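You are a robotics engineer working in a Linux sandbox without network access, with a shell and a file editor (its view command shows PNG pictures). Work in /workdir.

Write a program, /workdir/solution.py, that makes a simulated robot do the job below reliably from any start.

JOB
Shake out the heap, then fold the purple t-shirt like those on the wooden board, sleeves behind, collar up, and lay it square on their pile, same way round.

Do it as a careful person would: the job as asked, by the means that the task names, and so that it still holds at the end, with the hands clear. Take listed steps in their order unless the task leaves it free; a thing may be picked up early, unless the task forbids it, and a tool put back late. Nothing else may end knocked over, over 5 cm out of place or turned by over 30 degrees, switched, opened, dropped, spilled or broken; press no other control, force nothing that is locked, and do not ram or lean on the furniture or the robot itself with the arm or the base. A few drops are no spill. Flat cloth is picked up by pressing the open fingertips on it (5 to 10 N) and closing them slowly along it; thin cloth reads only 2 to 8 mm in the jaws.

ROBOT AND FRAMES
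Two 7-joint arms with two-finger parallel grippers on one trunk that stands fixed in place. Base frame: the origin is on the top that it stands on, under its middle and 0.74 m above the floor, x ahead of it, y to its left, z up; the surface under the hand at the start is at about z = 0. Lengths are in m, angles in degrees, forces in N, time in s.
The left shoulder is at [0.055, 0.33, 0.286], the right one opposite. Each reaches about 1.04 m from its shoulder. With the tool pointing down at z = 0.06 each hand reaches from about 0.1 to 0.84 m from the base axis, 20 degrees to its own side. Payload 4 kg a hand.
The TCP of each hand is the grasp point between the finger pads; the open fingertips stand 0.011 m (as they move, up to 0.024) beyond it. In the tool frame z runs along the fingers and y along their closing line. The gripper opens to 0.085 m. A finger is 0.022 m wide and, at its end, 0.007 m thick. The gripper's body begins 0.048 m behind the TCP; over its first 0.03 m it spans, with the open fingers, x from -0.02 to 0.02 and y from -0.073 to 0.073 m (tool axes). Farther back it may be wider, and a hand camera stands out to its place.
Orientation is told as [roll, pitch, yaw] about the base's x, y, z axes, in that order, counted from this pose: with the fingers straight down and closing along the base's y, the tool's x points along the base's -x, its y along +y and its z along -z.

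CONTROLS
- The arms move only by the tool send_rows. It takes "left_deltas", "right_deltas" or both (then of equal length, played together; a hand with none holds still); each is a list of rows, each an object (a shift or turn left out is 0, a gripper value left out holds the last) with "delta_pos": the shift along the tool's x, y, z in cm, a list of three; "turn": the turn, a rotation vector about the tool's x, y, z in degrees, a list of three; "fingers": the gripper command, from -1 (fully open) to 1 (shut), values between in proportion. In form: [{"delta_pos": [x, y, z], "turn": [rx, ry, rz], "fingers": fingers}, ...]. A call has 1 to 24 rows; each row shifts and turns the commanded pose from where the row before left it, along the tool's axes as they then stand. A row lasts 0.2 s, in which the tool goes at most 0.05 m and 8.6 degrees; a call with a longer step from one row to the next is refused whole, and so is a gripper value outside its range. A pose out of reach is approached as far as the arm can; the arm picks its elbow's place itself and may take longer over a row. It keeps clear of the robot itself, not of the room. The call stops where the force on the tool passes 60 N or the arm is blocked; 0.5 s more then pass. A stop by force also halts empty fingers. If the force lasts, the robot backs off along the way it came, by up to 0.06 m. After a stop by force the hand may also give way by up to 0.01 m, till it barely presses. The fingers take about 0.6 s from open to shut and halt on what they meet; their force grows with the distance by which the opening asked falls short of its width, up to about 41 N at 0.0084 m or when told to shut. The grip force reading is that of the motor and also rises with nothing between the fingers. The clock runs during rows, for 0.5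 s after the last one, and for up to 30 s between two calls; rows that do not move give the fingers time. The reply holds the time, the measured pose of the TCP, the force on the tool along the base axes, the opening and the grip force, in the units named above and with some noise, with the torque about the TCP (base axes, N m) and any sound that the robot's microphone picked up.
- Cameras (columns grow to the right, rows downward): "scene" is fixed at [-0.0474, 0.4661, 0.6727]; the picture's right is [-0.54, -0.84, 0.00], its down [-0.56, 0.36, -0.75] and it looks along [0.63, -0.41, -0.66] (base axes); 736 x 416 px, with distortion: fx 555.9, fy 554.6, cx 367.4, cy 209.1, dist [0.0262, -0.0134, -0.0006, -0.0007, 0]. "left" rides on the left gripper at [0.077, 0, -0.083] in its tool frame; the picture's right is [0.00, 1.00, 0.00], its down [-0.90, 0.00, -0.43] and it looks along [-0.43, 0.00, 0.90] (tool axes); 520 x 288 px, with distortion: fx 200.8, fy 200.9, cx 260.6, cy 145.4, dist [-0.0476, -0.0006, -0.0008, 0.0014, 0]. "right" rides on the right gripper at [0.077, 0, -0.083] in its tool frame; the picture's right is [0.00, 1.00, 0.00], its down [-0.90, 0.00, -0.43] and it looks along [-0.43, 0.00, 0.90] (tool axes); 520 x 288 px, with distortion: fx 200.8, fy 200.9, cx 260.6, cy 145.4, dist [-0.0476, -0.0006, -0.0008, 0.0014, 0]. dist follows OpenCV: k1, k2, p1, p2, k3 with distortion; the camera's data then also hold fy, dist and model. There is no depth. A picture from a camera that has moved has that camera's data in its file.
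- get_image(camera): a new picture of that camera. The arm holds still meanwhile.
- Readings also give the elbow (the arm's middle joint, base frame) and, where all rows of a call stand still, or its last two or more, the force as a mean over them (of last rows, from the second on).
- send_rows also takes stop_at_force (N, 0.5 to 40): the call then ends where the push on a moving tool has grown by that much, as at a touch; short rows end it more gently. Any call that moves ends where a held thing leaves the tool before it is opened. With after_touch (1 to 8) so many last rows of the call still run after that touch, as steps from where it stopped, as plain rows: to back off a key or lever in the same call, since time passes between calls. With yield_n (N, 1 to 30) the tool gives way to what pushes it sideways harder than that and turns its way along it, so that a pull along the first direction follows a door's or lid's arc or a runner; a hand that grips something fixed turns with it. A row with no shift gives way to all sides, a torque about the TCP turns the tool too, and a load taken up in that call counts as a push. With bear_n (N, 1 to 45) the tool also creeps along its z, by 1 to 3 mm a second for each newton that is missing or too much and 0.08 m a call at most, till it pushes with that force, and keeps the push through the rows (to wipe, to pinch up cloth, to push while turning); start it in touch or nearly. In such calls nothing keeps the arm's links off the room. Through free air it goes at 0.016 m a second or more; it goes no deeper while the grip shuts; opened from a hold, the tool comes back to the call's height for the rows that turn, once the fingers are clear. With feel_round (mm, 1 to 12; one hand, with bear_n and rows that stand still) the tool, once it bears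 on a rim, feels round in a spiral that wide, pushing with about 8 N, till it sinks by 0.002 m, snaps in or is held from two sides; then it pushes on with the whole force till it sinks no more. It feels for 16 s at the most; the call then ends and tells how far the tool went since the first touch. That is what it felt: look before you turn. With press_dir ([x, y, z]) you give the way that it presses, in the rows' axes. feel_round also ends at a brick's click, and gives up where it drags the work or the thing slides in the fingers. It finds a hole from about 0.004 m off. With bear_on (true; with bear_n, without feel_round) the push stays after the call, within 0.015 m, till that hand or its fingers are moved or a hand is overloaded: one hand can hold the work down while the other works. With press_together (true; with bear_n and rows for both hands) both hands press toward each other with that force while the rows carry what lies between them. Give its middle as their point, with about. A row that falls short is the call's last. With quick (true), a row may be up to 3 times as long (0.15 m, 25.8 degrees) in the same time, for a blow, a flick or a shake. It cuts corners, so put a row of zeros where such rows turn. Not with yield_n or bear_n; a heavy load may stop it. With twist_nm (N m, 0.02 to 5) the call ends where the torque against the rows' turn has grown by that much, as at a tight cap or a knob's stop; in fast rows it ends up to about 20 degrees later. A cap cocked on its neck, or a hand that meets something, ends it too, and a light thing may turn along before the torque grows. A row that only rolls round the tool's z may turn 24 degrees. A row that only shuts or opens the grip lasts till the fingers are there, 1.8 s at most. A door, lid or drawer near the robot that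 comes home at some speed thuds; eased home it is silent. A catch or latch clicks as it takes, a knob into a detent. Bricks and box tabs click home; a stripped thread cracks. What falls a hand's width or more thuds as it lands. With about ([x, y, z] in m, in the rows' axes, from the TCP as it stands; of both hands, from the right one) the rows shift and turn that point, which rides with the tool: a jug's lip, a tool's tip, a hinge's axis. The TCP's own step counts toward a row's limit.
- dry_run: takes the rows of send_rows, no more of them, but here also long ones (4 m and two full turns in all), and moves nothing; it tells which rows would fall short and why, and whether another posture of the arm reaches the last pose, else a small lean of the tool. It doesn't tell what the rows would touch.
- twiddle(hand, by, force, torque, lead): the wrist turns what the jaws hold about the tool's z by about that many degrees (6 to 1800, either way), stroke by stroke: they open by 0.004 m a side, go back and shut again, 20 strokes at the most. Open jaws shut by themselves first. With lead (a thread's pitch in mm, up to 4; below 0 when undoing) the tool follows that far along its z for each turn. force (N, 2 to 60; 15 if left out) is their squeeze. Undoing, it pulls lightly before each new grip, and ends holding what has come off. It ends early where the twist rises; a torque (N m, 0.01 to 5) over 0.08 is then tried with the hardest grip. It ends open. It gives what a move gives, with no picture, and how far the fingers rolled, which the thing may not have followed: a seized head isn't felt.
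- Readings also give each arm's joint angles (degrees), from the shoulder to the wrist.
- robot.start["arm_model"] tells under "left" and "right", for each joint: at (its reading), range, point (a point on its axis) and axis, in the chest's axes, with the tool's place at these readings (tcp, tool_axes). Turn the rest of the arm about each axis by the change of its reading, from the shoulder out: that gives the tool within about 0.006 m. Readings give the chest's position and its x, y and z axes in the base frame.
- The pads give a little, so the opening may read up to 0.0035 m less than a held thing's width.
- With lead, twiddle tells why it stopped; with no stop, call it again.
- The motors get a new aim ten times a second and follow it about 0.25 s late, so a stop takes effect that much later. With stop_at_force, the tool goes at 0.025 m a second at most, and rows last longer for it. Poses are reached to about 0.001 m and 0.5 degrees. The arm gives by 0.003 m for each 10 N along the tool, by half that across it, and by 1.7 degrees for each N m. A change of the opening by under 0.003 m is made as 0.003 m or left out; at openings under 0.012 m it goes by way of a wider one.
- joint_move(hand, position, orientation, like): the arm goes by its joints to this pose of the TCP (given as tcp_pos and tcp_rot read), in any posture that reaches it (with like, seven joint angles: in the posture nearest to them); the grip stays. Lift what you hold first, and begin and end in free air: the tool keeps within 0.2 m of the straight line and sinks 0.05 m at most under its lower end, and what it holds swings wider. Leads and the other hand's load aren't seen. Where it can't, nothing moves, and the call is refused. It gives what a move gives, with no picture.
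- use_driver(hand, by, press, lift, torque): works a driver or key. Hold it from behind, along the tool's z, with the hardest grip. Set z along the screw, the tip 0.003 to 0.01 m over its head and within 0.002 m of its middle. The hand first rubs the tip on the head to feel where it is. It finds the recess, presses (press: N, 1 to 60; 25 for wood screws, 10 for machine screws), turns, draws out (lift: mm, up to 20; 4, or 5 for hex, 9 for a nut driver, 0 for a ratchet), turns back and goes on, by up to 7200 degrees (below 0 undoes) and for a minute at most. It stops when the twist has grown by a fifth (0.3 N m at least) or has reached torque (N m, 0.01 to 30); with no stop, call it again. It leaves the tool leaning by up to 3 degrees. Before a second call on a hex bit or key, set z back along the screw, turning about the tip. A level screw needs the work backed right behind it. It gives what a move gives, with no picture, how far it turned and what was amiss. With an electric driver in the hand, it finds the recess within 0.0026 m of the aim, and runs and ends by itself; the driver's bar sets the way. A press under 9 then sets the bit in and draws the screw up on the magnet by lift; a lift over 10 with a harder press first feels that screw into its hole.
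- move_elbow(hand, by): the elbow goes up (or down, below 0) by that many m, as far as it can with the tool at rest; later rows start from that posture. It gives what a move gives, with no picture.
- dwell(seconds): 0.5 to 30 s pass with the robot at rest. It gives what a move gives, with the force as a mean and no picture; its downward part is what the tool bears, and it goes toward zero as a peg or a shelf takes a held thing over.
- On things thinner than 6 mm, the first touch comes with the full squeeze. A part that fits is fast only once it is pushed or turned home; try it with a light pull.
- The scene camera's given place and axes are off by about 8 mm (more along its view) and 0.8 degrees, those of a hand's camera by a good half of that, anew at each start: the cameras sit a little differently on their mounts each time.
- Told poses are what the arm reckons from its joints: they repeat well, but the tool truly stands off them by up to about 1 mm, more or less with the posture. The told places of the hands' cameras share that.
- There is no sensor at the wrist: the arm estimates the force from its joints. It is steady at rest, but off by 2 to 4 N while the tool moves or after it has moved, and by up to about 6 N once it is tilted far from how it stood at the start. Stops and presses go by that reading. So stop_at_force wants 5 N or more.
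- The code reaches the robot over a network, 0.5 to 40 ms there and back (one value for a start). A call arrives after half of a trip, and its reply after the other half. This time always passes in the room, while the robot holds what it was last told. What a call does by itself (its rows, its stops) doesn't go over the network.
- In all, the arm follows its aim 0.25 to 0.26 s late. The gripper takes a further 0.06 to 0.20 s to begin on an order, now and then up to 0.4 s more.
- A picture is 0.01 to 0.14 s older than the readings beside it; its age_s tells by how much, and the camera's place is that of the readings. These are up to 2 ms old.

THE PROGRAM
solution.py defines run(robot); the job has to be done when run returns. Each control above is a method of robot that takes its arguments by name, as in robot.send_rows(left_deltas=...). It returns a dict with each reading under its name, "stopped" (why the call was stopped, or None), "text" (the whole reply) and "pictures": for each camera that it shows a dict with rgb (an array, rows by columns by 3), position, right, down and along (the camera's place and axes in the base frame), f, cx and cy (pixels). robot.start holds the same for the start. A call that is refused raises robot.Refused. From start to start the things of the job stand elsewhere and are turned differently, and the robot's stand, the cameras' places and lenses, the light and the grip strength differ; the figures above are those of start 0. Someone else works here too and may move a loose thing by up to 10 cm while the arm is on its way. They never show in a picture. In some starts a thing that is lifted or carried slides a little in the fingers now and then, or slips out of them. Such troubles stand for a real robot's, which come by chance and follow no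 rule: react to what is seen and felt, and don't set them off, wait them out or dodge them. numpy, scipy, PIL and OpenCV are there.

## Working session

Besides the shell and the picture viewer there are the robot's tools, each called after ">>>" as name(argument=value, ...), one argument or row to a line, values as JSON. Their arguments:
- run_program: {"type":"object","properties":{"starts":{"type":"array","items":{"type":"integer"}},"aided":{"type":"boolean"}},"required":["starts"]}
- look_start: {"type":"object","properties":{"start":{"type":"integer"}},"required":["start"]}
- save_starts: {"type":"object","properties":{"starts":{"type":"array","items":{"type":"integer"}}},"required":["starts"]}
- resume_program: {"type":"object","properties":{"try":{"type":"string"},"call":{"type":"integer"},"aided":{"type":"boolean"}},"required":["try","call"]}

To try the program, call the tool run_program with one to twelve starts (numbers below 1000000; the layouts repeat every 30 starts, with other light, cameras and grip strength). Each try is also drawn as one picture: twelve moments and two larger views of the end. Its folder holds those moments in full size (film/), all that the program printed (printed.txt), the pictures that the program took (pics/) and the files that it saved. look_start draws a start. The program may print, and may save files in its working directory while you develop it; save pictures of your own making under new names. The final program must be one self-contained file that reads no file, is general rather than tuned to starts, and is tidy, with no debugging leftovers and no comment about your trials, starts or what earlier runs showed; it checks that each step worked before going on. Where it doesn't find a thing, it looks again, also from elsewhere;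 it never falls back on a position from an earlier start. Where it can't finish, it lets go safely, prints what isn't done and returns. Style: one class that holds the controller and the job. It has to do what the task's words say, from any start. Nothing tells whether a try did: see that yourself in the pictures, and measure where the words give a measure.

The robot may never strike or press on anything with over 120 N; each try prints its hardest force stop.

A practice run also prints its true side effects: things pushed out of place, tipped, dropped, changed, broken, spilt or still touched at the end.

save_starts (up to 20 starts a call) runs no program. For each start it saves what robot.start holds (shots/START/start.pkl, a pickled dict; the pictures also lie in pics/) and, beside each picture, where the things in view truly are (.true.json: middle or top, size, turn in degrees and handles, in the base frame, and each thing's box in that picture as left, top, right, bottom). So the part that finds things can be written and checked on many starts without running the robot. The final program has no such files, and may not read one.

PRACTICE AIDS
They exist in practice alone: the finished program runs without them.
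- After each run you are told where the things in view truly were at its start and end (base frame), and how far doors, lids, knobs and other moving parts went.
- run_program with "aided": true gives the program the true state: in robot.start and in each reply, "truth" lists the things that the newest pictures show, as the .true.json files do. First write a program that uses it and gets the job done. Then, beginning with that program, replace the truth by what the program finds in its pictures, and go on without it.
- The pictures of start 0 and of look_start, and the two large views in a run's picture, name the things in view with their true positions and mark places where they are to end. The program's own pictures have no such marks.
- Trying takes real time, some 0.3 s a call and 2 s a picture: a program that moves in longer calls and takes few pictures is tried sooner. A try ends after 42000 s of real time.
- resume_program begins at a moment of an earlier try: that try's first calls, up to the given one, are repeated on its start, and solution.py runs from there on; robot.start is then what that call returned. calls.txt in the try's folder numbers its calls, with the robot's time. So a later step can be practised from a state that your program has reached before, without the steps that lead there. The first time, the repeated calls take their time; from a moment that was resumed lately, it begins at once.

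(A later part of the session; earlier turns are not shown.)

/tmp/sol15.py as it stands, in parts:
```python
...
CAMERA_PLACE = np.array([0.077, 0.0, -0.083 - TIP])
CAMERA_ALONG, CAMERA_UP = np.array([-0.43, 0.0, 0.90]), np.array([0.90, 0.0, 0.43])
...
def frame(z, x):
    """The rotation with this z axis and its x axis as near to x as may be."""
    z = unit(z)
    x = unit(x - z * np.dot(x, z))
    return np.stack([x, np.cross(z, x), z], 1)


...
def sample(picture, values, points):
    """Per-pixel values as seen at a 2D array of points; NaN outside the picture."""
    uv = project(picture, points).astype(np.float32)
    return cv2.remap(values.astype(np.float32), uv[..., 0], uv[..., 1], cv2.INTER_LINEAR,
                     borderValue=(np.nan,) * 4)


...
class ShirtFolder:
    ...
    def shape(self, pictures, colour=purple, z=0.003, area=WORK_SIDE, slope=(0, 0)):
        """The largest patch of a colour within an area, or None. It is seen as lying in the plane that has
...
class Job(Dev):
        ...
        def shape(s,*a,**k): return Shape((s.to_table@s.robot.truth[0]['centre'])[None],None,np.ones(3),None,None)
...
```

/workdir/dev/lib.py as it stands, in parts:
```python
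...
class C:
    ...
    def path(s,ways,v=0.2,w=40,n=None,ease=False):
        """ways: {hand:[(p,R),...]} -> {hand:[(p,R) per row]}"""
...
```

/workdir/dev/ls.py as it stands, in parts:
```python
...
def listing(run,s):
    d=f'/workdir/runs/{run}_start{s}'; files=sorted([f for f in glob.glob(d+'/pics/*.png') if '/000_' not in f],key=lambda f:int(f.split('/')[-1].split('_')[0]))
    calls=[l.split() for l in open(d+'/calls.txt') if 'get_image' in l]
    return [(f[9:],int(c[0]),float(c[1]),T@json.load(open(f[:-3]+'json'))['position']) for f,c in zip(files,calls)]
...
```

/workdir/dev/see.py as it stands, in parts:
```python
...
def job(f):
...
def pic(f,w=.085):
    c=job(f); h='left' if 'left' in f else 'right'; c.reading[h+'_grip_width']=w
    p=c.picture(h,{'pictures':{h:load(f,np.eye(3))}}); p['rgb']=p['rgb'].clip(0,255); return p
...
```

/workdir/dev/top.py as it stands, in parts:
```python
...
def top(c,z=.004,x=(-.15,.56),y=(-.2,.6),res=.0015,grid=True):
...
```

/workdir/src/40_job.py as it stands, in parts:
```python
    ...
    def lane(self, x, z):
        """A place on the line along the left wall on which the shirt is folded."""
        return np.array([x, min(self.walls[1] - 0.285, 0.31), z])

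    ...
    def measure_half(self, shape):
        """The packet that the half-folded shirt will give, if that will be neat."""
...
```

View /workdir/pics/t.png

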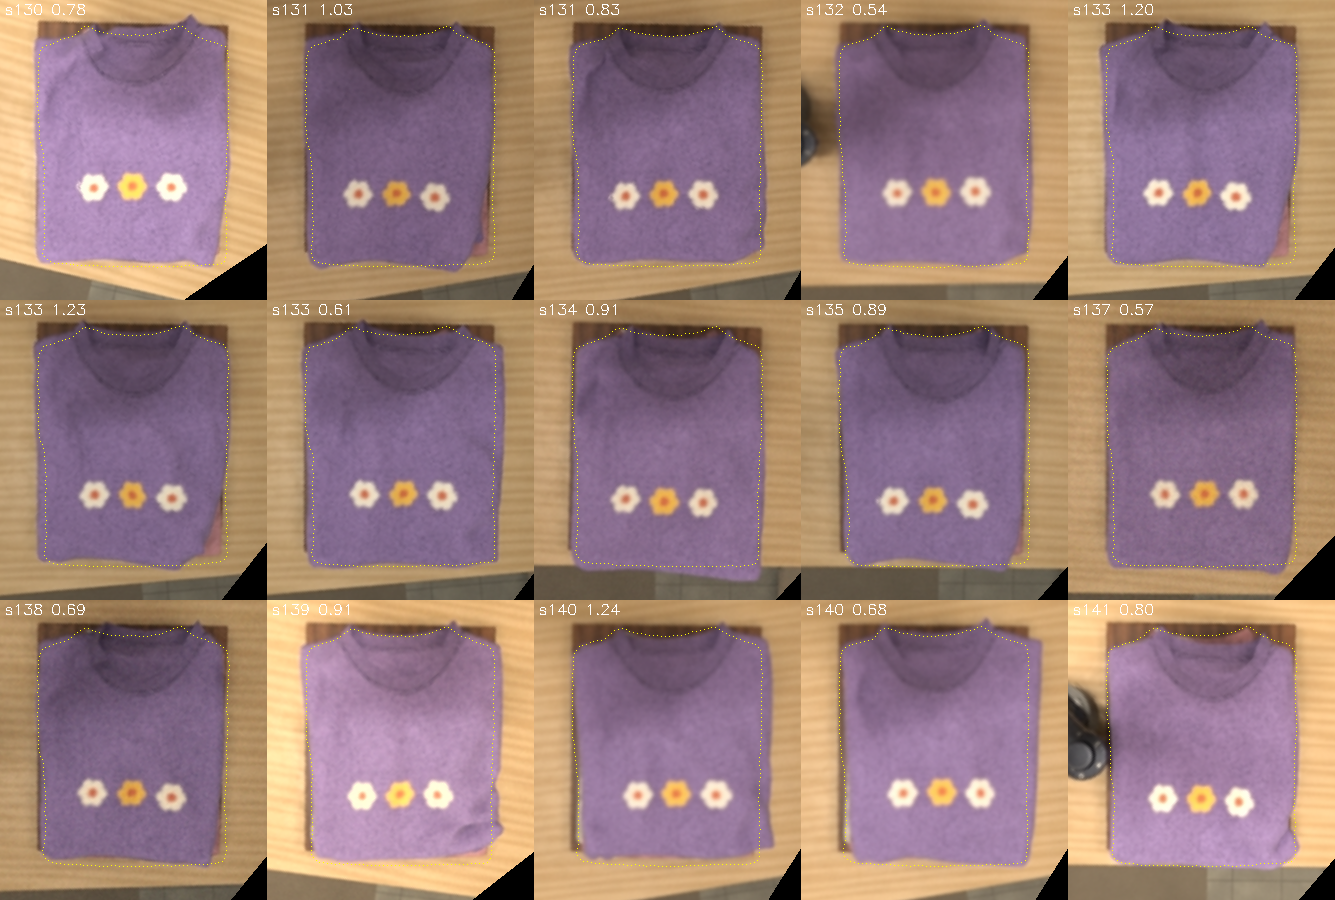

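```bash
cd /workdir && ls -d --full-time runs/036_start* | awk '{print $6,substr($7,1,5),$9}'; uptime; ls runs/036_start136 | head; ls runs/036_start136/pics | wc -l; ls keep/036_start136 | head -3; cat dev/ls.py dev/raw.py dev/keep.sh; sed -n 1,60p dev/see.py
```

```text
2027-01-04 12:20 runs/036_start130
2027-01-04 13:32 runs/036_start131
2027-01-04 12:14 runs/036_start132
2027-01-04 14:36 runs/036_start133
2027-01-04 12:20 runs/036_start134
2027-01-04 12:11 runs/036_start135
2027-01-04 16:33 runs/036_start136
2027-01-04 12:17 runs/036_start137
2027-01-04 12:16 runs/036_start138
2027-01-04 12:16 runs/036_start139
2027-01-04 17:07 runs/036_start140
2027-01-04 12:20 runs/036_start141
 17:10:38 up 1 day, 11:39,  0 users,  load average: 0.32, 0.17, 0.17
calls.txt
film
film.png
pics
printed.txt
solution.py
272
pics
# ls.py RUN S [from to] : pictures of an unaided run with call, time and camera place
import sys,glob,json,numpy as np
T=np.array([[1,-1,0],[1,1,0],[0,0,2**.5]])/2**.5
def listing(run,s):
    d=f'/workdir/runs/{run}_start{s}'; files=sorted([f for f in glob.glob(d+'/pics/*.png') if '/000_' not in f],key=lambda f:int(f.split('/')[-1].split('_')[0]))
    calls=[l.split() for l in open(d+'/calls.txt') if 'get_image' in l]
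    return [(f[9:],int(c[0]),float(c[1]),T@json.load(open(f[:-3]+'json'))['position']) for f,c in zip(files,calls)]
if __name__=='__main__':
    a,b=(map(float,sys.argv[3:5]) if len(sys.argv)>3 else (0,1e9))
    print('; '.join('%s #%d t%.0f %s'%(f.split('/')[-1][:5],c,t,','.join('%.2f'%v for v in p)) for f,c,t,p in listing(*sys.argv[1:3]) if a<=t<=b))
# raw.py pngs : balanced pictures with the purple mask's outline -> pics/t.png
import sys,os; sys.path.insert(0,'/workdir/dev')
from see import *
ims=[]; n=int(os.environ.get('C',3)); k=float(os.environ.get('K',1))
for f in sys.argv[1:]:
    p=pic(f); im=np.array(Image.open(f).convert('RGB')); m=purple(p)
    im[m&~ndimage.binary_erosion(m)]=(0,255,0); im=cv2.resize(im,None,fx=k,fy=k,interpolation=cv2.INTER_AREA)
    cv2.putText(im,f.split('/')[-3][9:]+' '+f.split('/')[-1][:5],(4,14),0,.5,(255,255,0)); ims.append(im)
ims+=[ims[0]*0]*(-len(ims)%min(n,len(ims)))
Image.fromarray(np.vstack([np.hstack(ims[i:i+n]) for i in range(0,len(ims),n)])).save('/workdir/pics/t.png')
#!/bin/bash
cd /workdir; for d in runs/$1_start*; do k=keep/$(basename $d); mkdir -p $k; [ -d $k/pics ] || cp -al $d/pics $k/; [ -d $d/pics ] || cp -al $k/pics $d/; done
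# see.py png[+png]... : draw outline + features (calibrated, fused) -> pics/t.png
import sys,os; sys.path.insert(0,'/workdir/dev')
from top import *
import glob,pickle,types
src=''.join(open(f).read() for f in sorted(glob.glob('/workdir/src/[0-8]*.py'))); exec(src,g); globals().update(g)
WALLS={0:(.495,.585),7:(.495,.585),11:(.495,.585),18:(.495,.585),1:(.495,.685),6:(.495,.685),12:(.495,.685),5:(.545,.635),10:(.545,.535),15:(.545,.535),14:(.545,.485)}
for k in (2,3,4,13): WALLS[k]=(.545,.435)
for k in (8,9,16,17,19): WALLS[k]=(.495,.485)
WALLS.update({20:(.545,.435),21:(.545,.735),22:(.545,.485),23:(.495,.435),24:(.545,.535),25:(.495,.685),26:(.495,.485),27:(.495,.585),28:(.545,.435),29:(.545,.485)})
_J={}
def job(f):
    n=int([x for x in f.split('/') if 'start' in x or x.isdigit()][0].split('start')[-1]); d=os.path.dirname(f)
    if d not in _J:
        c=_J[d]=ShirtFolder.__new__(ShirtFolder); c.to_table=np.eye(3); c.gains=dict.fromkeys(HANDS,1.); pics={h:load(f'{d}/000_{h}.png',np.eye(3)) for h in HANDS}
        c.robot=types.SimpleNamespace(start={'pictures':pics}); c.reading={h+'_grip_width':.085 for h in HANDS}
        def pose(h):
            p=pics[h]; R=frame(p['along'],-p['down'])@frame(CAMERA_ALONG,CAMERA_UP).T; return p['position']-R@CAMERA_PLACE,R
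        c.pose=pose; c.mount_errors={h:c.mount_error(h) for h in HANDS}; c.free={h:c.free_pixels(h) for h in HANDS}
        if n%30 in WALLS: c.walls=np.array(WALLS[n%30])
        else: c.walls=c.find_corner()[1]
        c.to_table=T; c.gains={h:c.white_balance(h) for h in HANDS}
    return _J[d]
def pic(f,w=.085):
    c=job(f); h='left' if 'left' in f else 'right'; c.reading[h+'_grip_width']=w
    p=c.picture(h,{'pictures':{h:load(f,np.eye(3))}}); p['rgb']=p['rgb'].clip(0,255); return p
if __name__=='__main__':
    kw=dict(x=(-.15,.56),y=(-.2,.6),res=.002); kw.update(eval('dict(%s)'%os.environ.get('K',''))); n=int(os.environ.get('C',4)); ims=[]
    fs=sys.argv[1:]; k=int(os.environ.get('F',1)); w=float(os.environ.get('W',.085))
    for i in range(0,len(fs),k):
        f=fs[i]; c=job(f); ps=[pic(x,w) for x in fs[i:i+k]]; im=top(ps[0],**kw)
        s=c.shape(ps) if 'z' not in kw else c.shape(ps,purple,kw['z'],PILE_SIDE)
        px=lambda q:(int((q[0]-kw['x'][0])/kw['res']),int((kw['y'][1]-q[1])/kw['res']))
        txt=f.split('/')[-3][4:].replace('start','s')+' '+f.split('/')[-1][:-4]
        if s:
            for q,ok in zip(s.line[::3],s.plain[::3]): cv2.circle(im,px(q),0,(0,255,0) if ok else (255,0,0))
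            for q,o in c.find_hem(s) or []: cv2.line(im,px(q),px(q+o*.03),(255,0,0),2)
            r=c.find_print(s,X)
            if r: cv2.line(im,px(r[0]-.15*r[1]),px(r[0]+.24*r[1]),(255,255,0)); txt+=' a%.1f'%azimuth(r[1])
        if '/000_' not in f and os.path.exists(os.path.dirname(f)+'/../log.txt'):
            files=[x for x in sorted(glob.glob(os.path.dirname(f)+'/*.png')) if '/000_' not in x]; ls=[l for l in open(os.path.dirname(f)+'/../log.txt') if ' pic ' in l]
            l=ls[files.index(f)]
            if 'own' in l:
                for j,q in enumerate(eval(l[l.index('[['):l.index(']]')+2])): cv2.circle(im,px(q),3,(255,255,0) if j<2 else (0,255,255),-1 if q[2]<.03 else 1)
        cv2.putText(im,txt,(30,im.shape[0]-6),0,.45,(255,255,255)); ims.append(im)
    ims+=[ims[0]*0]*(-len(ims)%min(n,len(ims)))
    Image.fromarray(np.vstack([np.hstack(ims[i:i+n]) for i in range(0,len(ims),n)])).save('/workdir/pics/t.png')
```

View /workdir/runs/036_start136/film.png

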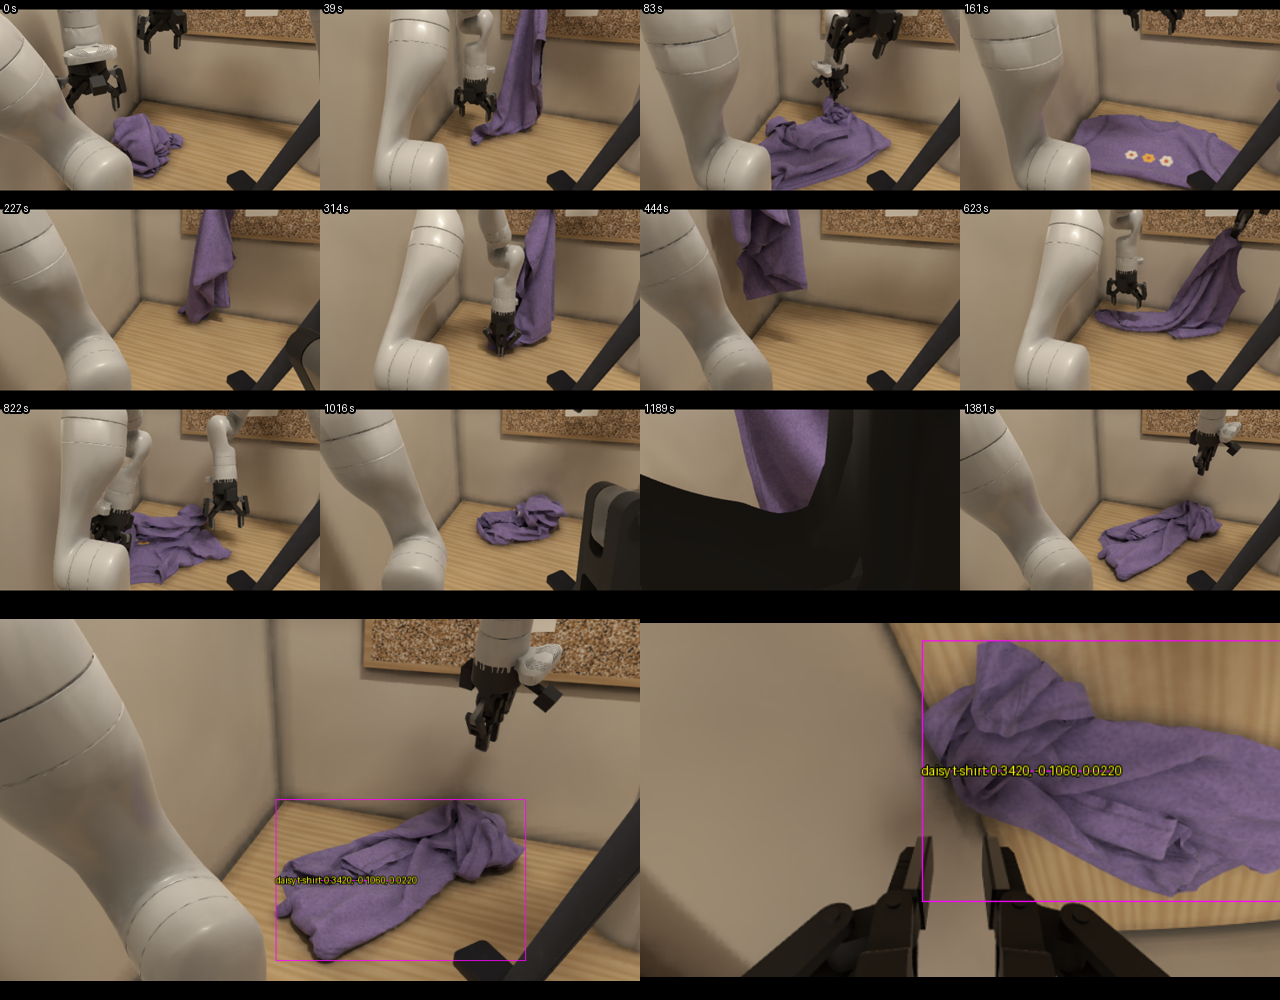

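```bash
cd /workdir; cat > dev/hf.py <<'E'
# hf.py RUN S... : half folds of an unaided run with the program's check
import sys,os; sys.path.insert(0,'/workdir/dev')
from see import *
from ls import listing
np.set_printoptions(precision=2,suppress=True,linewidth=200); ims=[]
for s in sys.argv[2:]:
    L=listing(sys.argv[1],s)
    for a,b in zip(L,L[1:]):
        if 'right' in a[0] and a[3][1]<-.15 and 'left' in b[0] and b[2]-a[2]<12 and b[3][0]>.2:
            c=job(b[0]); p=pic(b[0]); sh=c.shape([p],z=.005); got={}; c.judge=lambda f,t:got.update(f=np.array(f))
            try: c.measure_half(sh)
            except Exception as e: print(s,b[0],e); continue
            print(s,b[0][-12:],'t%.0f'%b[2],'len,skew,l-r,width',got['f'])
            im=top(p,x=(0,.56),y=(c.lane(0,0)[1]-.31,c.lane(0,0)[1]+.3101),res=.002)[:305].copy(); cv2.putText(im,'%s t%.0f %.2f'%(s,b[2],abs(got['f']).max()),(30,14),0,.45,(255,255,255)); ims.append(im)
n=5; ims+=[ims[0]*0]*(-len(ims)%n)
Image.fromarray(np.vstack([np.hstack(ims[i:i+n]) for i in range(0,len(ims),n)])).save('/workdir/pics/t.png')
E
python3 dev/hf.py 036 130 131 132 133 134 135 136 137 138 139 140 141; python3 dev/ls.py 036 136 100 700
```

```text
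130 083_left.png t165 len,skew,l-r,width [ 0.54  0.12 -0.48 -0.6 ]
131 084_left.png t156 len,skew,l-r,width [ 0.2  -0.24  0.12  0.28]
131 210_left.png t463 len,skew,l-r,width [-0.48  0.16 -0.25  0.27]
132 083_left.png t158 len,skew,l-r,width [-0.12  0.44 -0.21  0.21]
133 083_left.png t158 len,skew,l-r,width [ 0.14 -0.31  0.01  0.38]
133 210_left.png t468 len,skew,l-r,width [-0.09  0.1  -0.14  0.34]
133 328_left.png t765 len,skew,l-r,width [ 0.07 -0.43  0.16  0.49]
134 082_left.png t158 len,skew,l-r,width [ 0.44 -0.02  0.6   0.37]
135 084_left.png t159 len,skew,l-r,width [-0.52  0.   -0.69 -0.18]
136 083_left.png t161 len,skew,l-r,width [-1.54 -0.12  0.19  0.  ]
137 082_left.png t163 len,skew,l-r,width [0.63 0.33 0.25 0.25]
138 081_left.png t174 len,skew,l-r,width [ 0.02 -0.23 -0.65 -0.2 ]
139 083_left.png t173 len,skew,l-r,width [-0.59 -0.09 -0.1  -0.  ]
140 083_left.png t159 len,skew,l-r,width [ 0.03 -0.91  1.4  -0.96]
140 544_left.png t1192 len,skew,l-r,width [-0.49  0.11 -0.11 -0.24]
140 662_left.png t1494 len,skew,l-r,width [0.17 0.34 0.28 0.14]
141 084_left.png t160 len,skew,l-r,width [-0.33 -0.29  0.24  0.33]
053_l #40 t105 -0.01,0.33,0.22; 054_r #41 t105 0.24,0.10,0.17; 067_l #51 t130 0.29,0.21,0.38; 080_r #61 t157 -0.03,-0.45,0.56; 083_l #63 t161 0.24,0.20,0.53; 087_l #67 t168 0.15,0.32,0.55; 088_r #68 t168 0.30,0.08,0.55; 092_r #71 t176 0.23,0.20,0.55; 094_r #73 t181 0.28,0.10,0.12; 103_l #80 t200 0.14,0.29,0.45; 111_l #86 t217 0.14,0.29,0.45; 113_l #88 t219 0.14,0.29,0.45; 115_l #90 t221 0.14,0.29,0.45; 126_l #99 t246 0.14,0.32,0.55; 127_r #100 t246 0.30,0.09,0.55; 131_r #103 t254 0.30,0.25,0.55; 133_r #105 t260 0.21,0.34,0.17; 141_l #112 t277 0.14,0.29,0.45; 144_l #114 t282 0.36,0.13,0.21; 152_l #121 t304 0.13,0.29,0.45; 154_l #123 t310 0.28,0.23,0.19; 163_l #131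 t329 0.14,0.29,0.45; 166_l #133 t334 0.29,0.18,0.20; 175_l #141 t355 0.11,0.16,0.50; 178_l #144 t359 0.11,0.16,0.50; 181_l #147 t371 0.12,0.13,0.19; 182_r #148 t371 0.36,0.05,0.12; 194_l #158 t398 0.29,0.20,0.38; 196_l #160 t400 0.14,0.32,0.55; 197_r #161 t400 0.29,0.08,0.55; 200_r #164 t408 0.28,0.20,0.55; 202_r #166 t415 0.13,-0.01,0.22; 219_l #181 t456 0.14,0.32,0.55; 220_r #182 t456 0.29,0.08,0.55; 223_r #185 t463 0.34,0.10,0.55; 226_r #187 t469 0.21,0.12,0.17; 233_l #194 t488 0.14,0.29,0.45; 235_l #196 t493 0.25,0.20,0.19; 244_l #204 t512 0.14,0.29,0.45; 246_l #206 t517 0.39,0.23,0.21; 248_l #208 t520 0.14,0.29,0.45; 251_l #210 t525 0.40,0.22,0.20; 253_l #212 t528 0.14,0.30,0.45; 255_l #214 t534 0.40,0.23,0.20; 266_l #224 t565 0.14,0.32,0.55; 267_r #225 t565 0.30,0.09,0.55; 270_r #228 t570 0.32,0.14,0.55; 272_r #230 t576 0.17,0.26,0.20; 280_l #237 t596 0.14,0.29,0.45; 282_l #239 t601 0.38,0.24,0.20; 290_l #247 t619 0.14,0.29,0.45; 293_l #249 t623 0.39,0.31,0.20; 301_l #257 t644 0.11,0.16,0.50; 303_l #259 t646 0.14,0.29,0.45; 305_l #261 t652 0.16,0.35,0.16; 314_l #269 t671 0.15,0.29,0.45; 316_l #271 t676 0.39,0.23,0.20
```

View /workdir/pics/t.png

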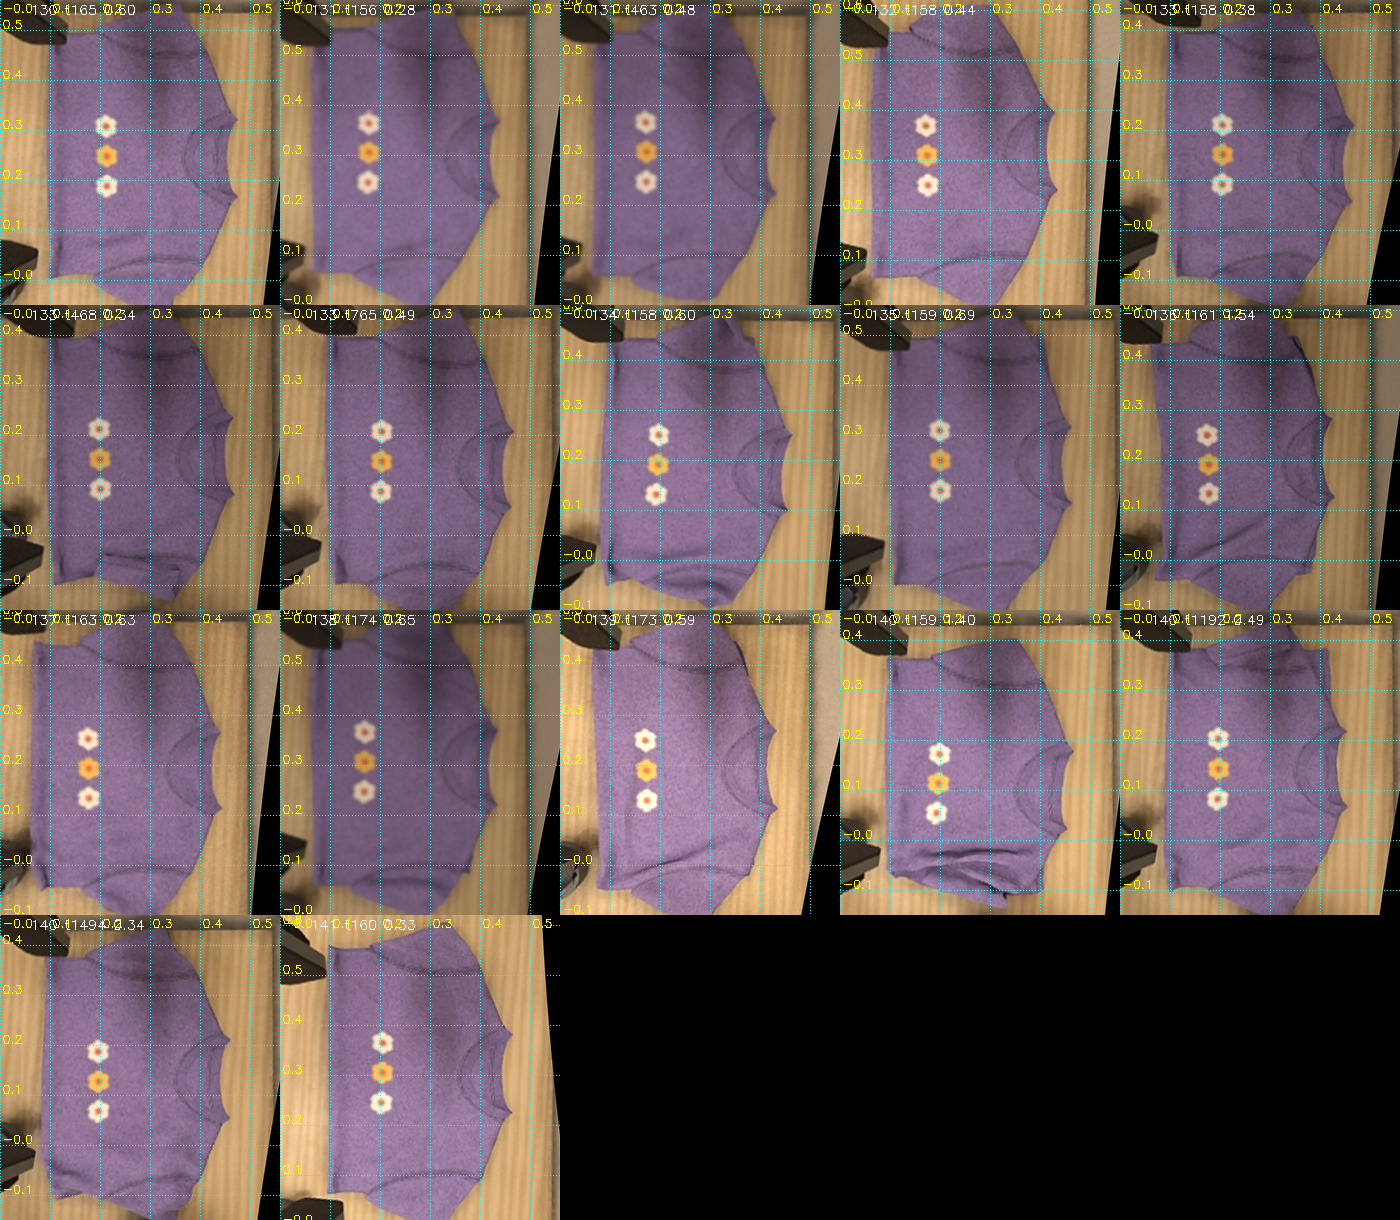

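```bash
cd /workdir && cat > dev/sq.py <<'E'
# sq.py RUN S t0 t1 : the surveys of an unaided run (top views), with the next close look's place
import sys,os; sys.path.insert(0,'/workdir/dev')
from see import *
from ls import listing
L=[l for l in listing(*sys.argv[1:3]) if float(sys.argv[3])<=l[2]<=float(sys.argv[4])]; ims=[]; res=.003
for i,(f,call,t,pos) in enumerate(L):
    if pos[2]<.33 or pos[1]<-.1 or (abs(pos[2]-.55)<.02 and (abs(L[i-1][2]-t)<.5 or i+1<len(L) and abs(L[i+1][2]-t)<.5)): continue
    c=job(f); p=pic(f); a,b=np.meshgrid(np.arange(-.1,.56,res),np.arange(.52,-.17,-res))
    im=np.nan_to_num(sample(p,p['rgb'],np.dstack([a,b,0*a]))); im=(255*(im/255)**.8).astype(np.uint8).copy()
    for g_,_,_,q in L[i+1:i+3]:
        if q[2]>.33: break
        k=pic(g_); R=frame(k['along'],-k['down'])@frame(CAMERA_ALONG,CAMERA_UP).T; tip=k['position']-R@CAMERA_PLACE
        cv2.circle(im,(int((tip[0]+.1)/res),int((.52-tip[1])/res)),4,(255,0,0) if 'right' in g_ else (0,255,0),2)
    cv2.putText(im,'%s t%.0f'%(f.split('/')[-1][:5],t),(4,14),0,.5,(255,255,255)); ims.append(im)
n=7; ims+=[ims[0]*0]*(-len(ims)%n)
Image.fromarray(np.vstack([np.hstack(ims[i:i+n]) for i in range(0,len(ims),n)])).save(os.environ.get('O','/workdir/pics/t.png'))
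E
python3 dev/sq.py 036 136 150 900; O=pics/t2.png python3 dev/sq.py 036 136 900 1400
```

```text
(no output)
```

View /workdir/pics/t.png

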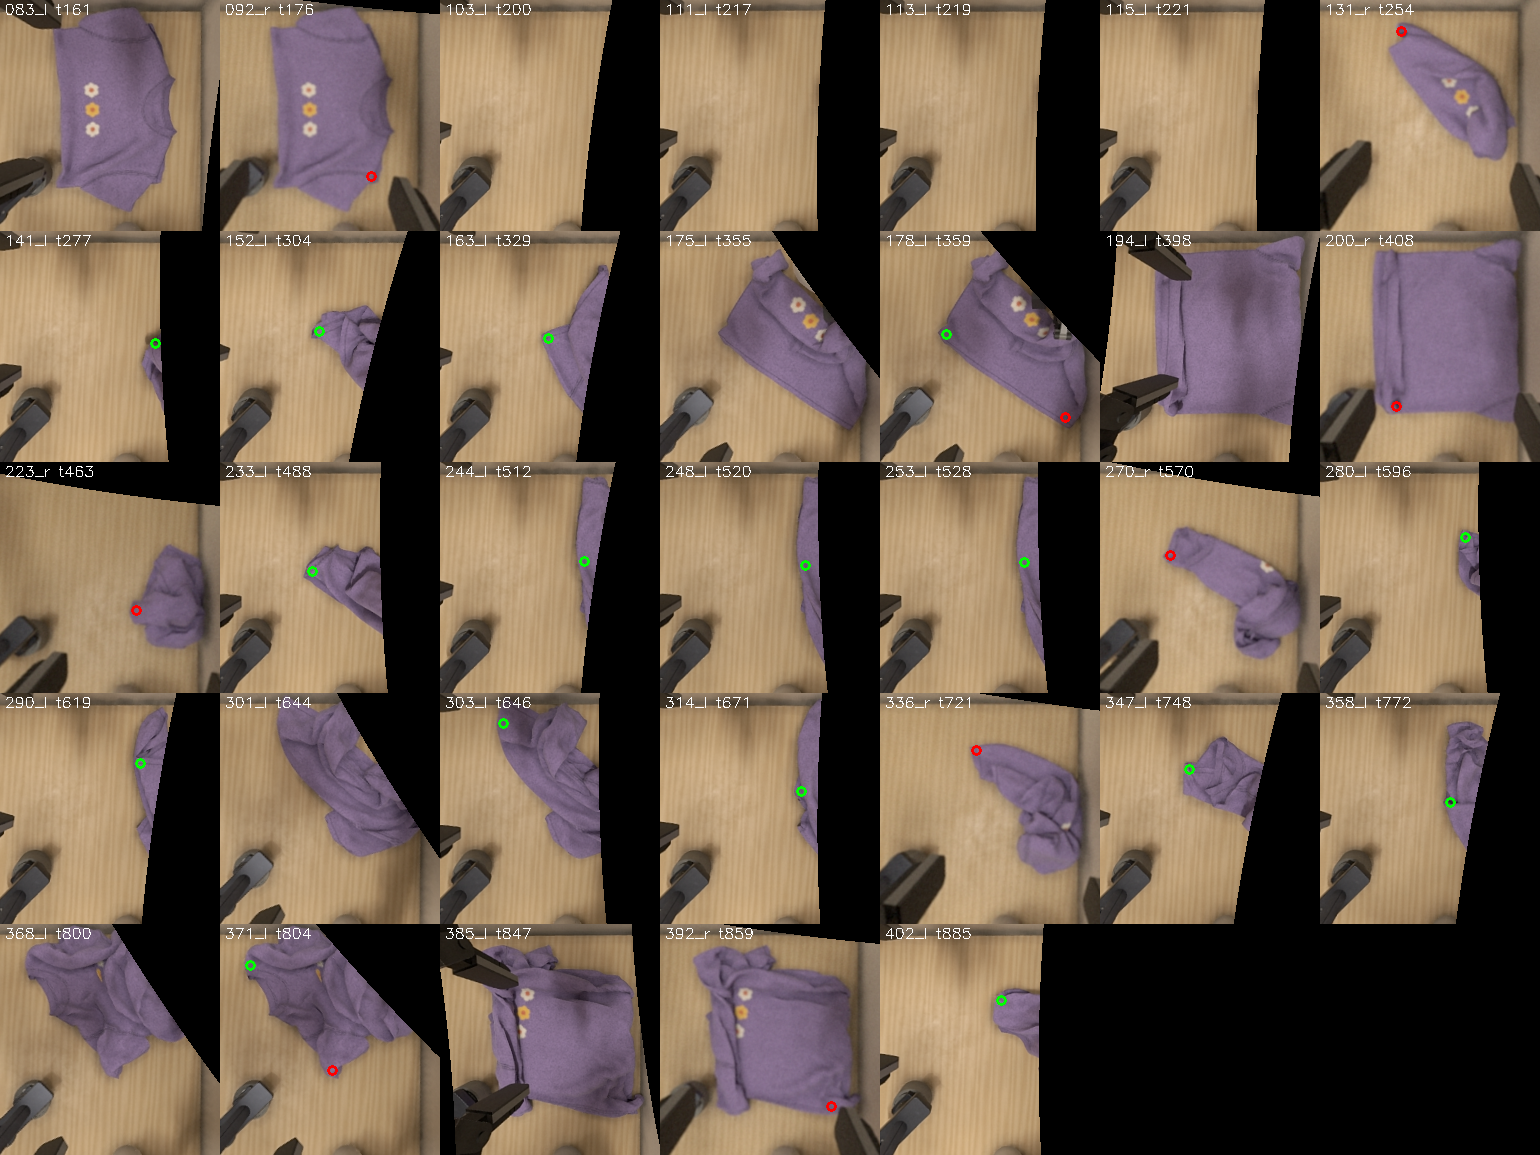

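View /workdir/pics/t2.png

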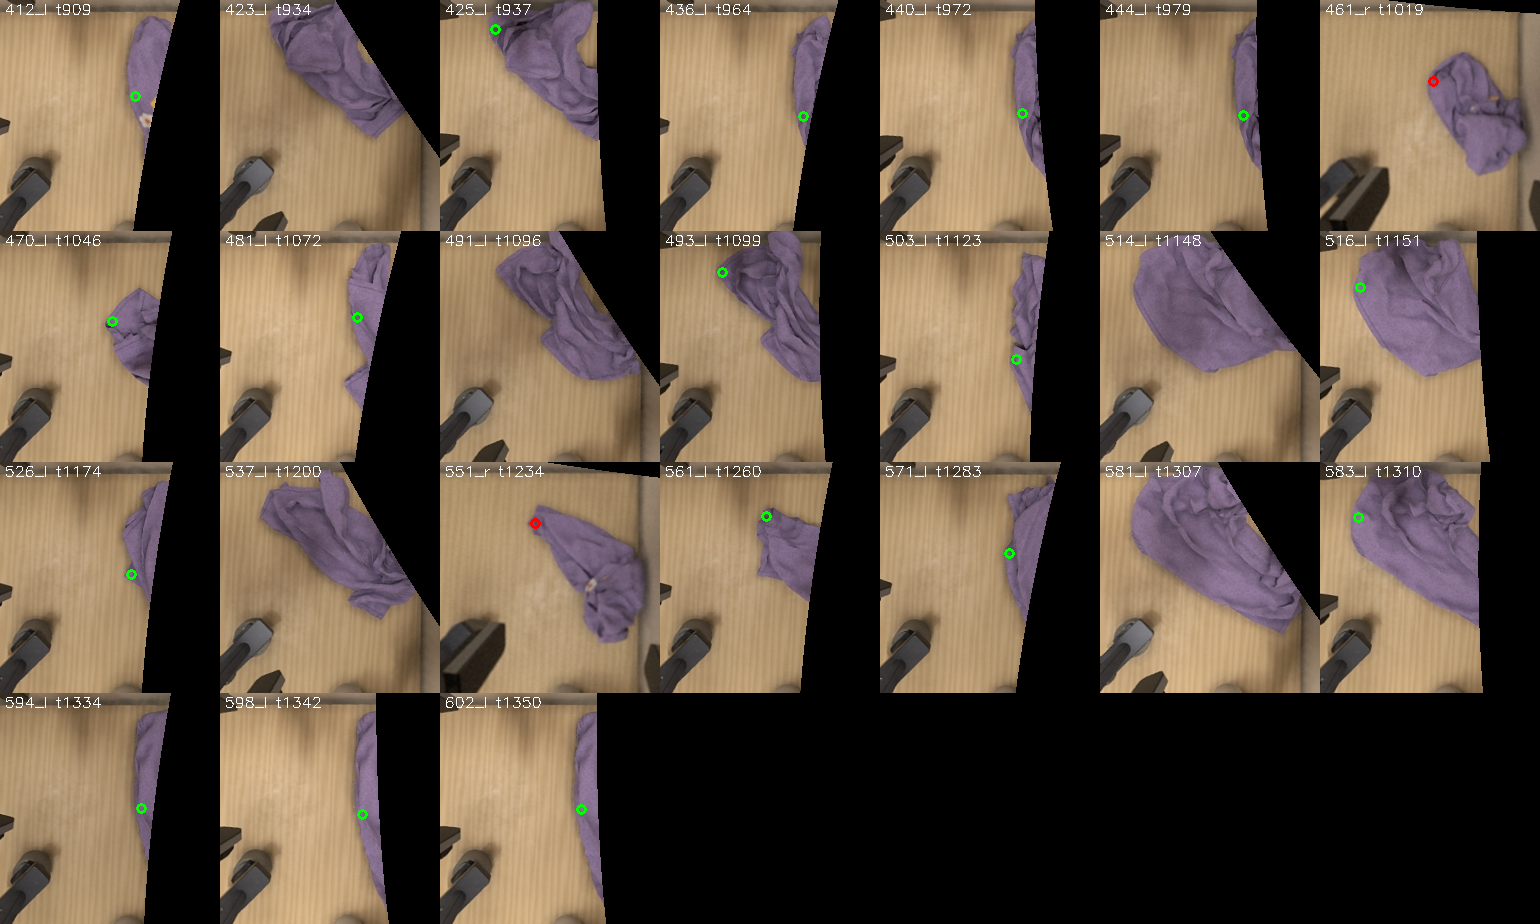

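```bash
cd /workdir && python3 dev/sq.py 036 140 150 1200 & cd /workdir; O=pics/t2.png python3 dev/sq.py 036 133 0 900; wait
```

```text
(no output)
```

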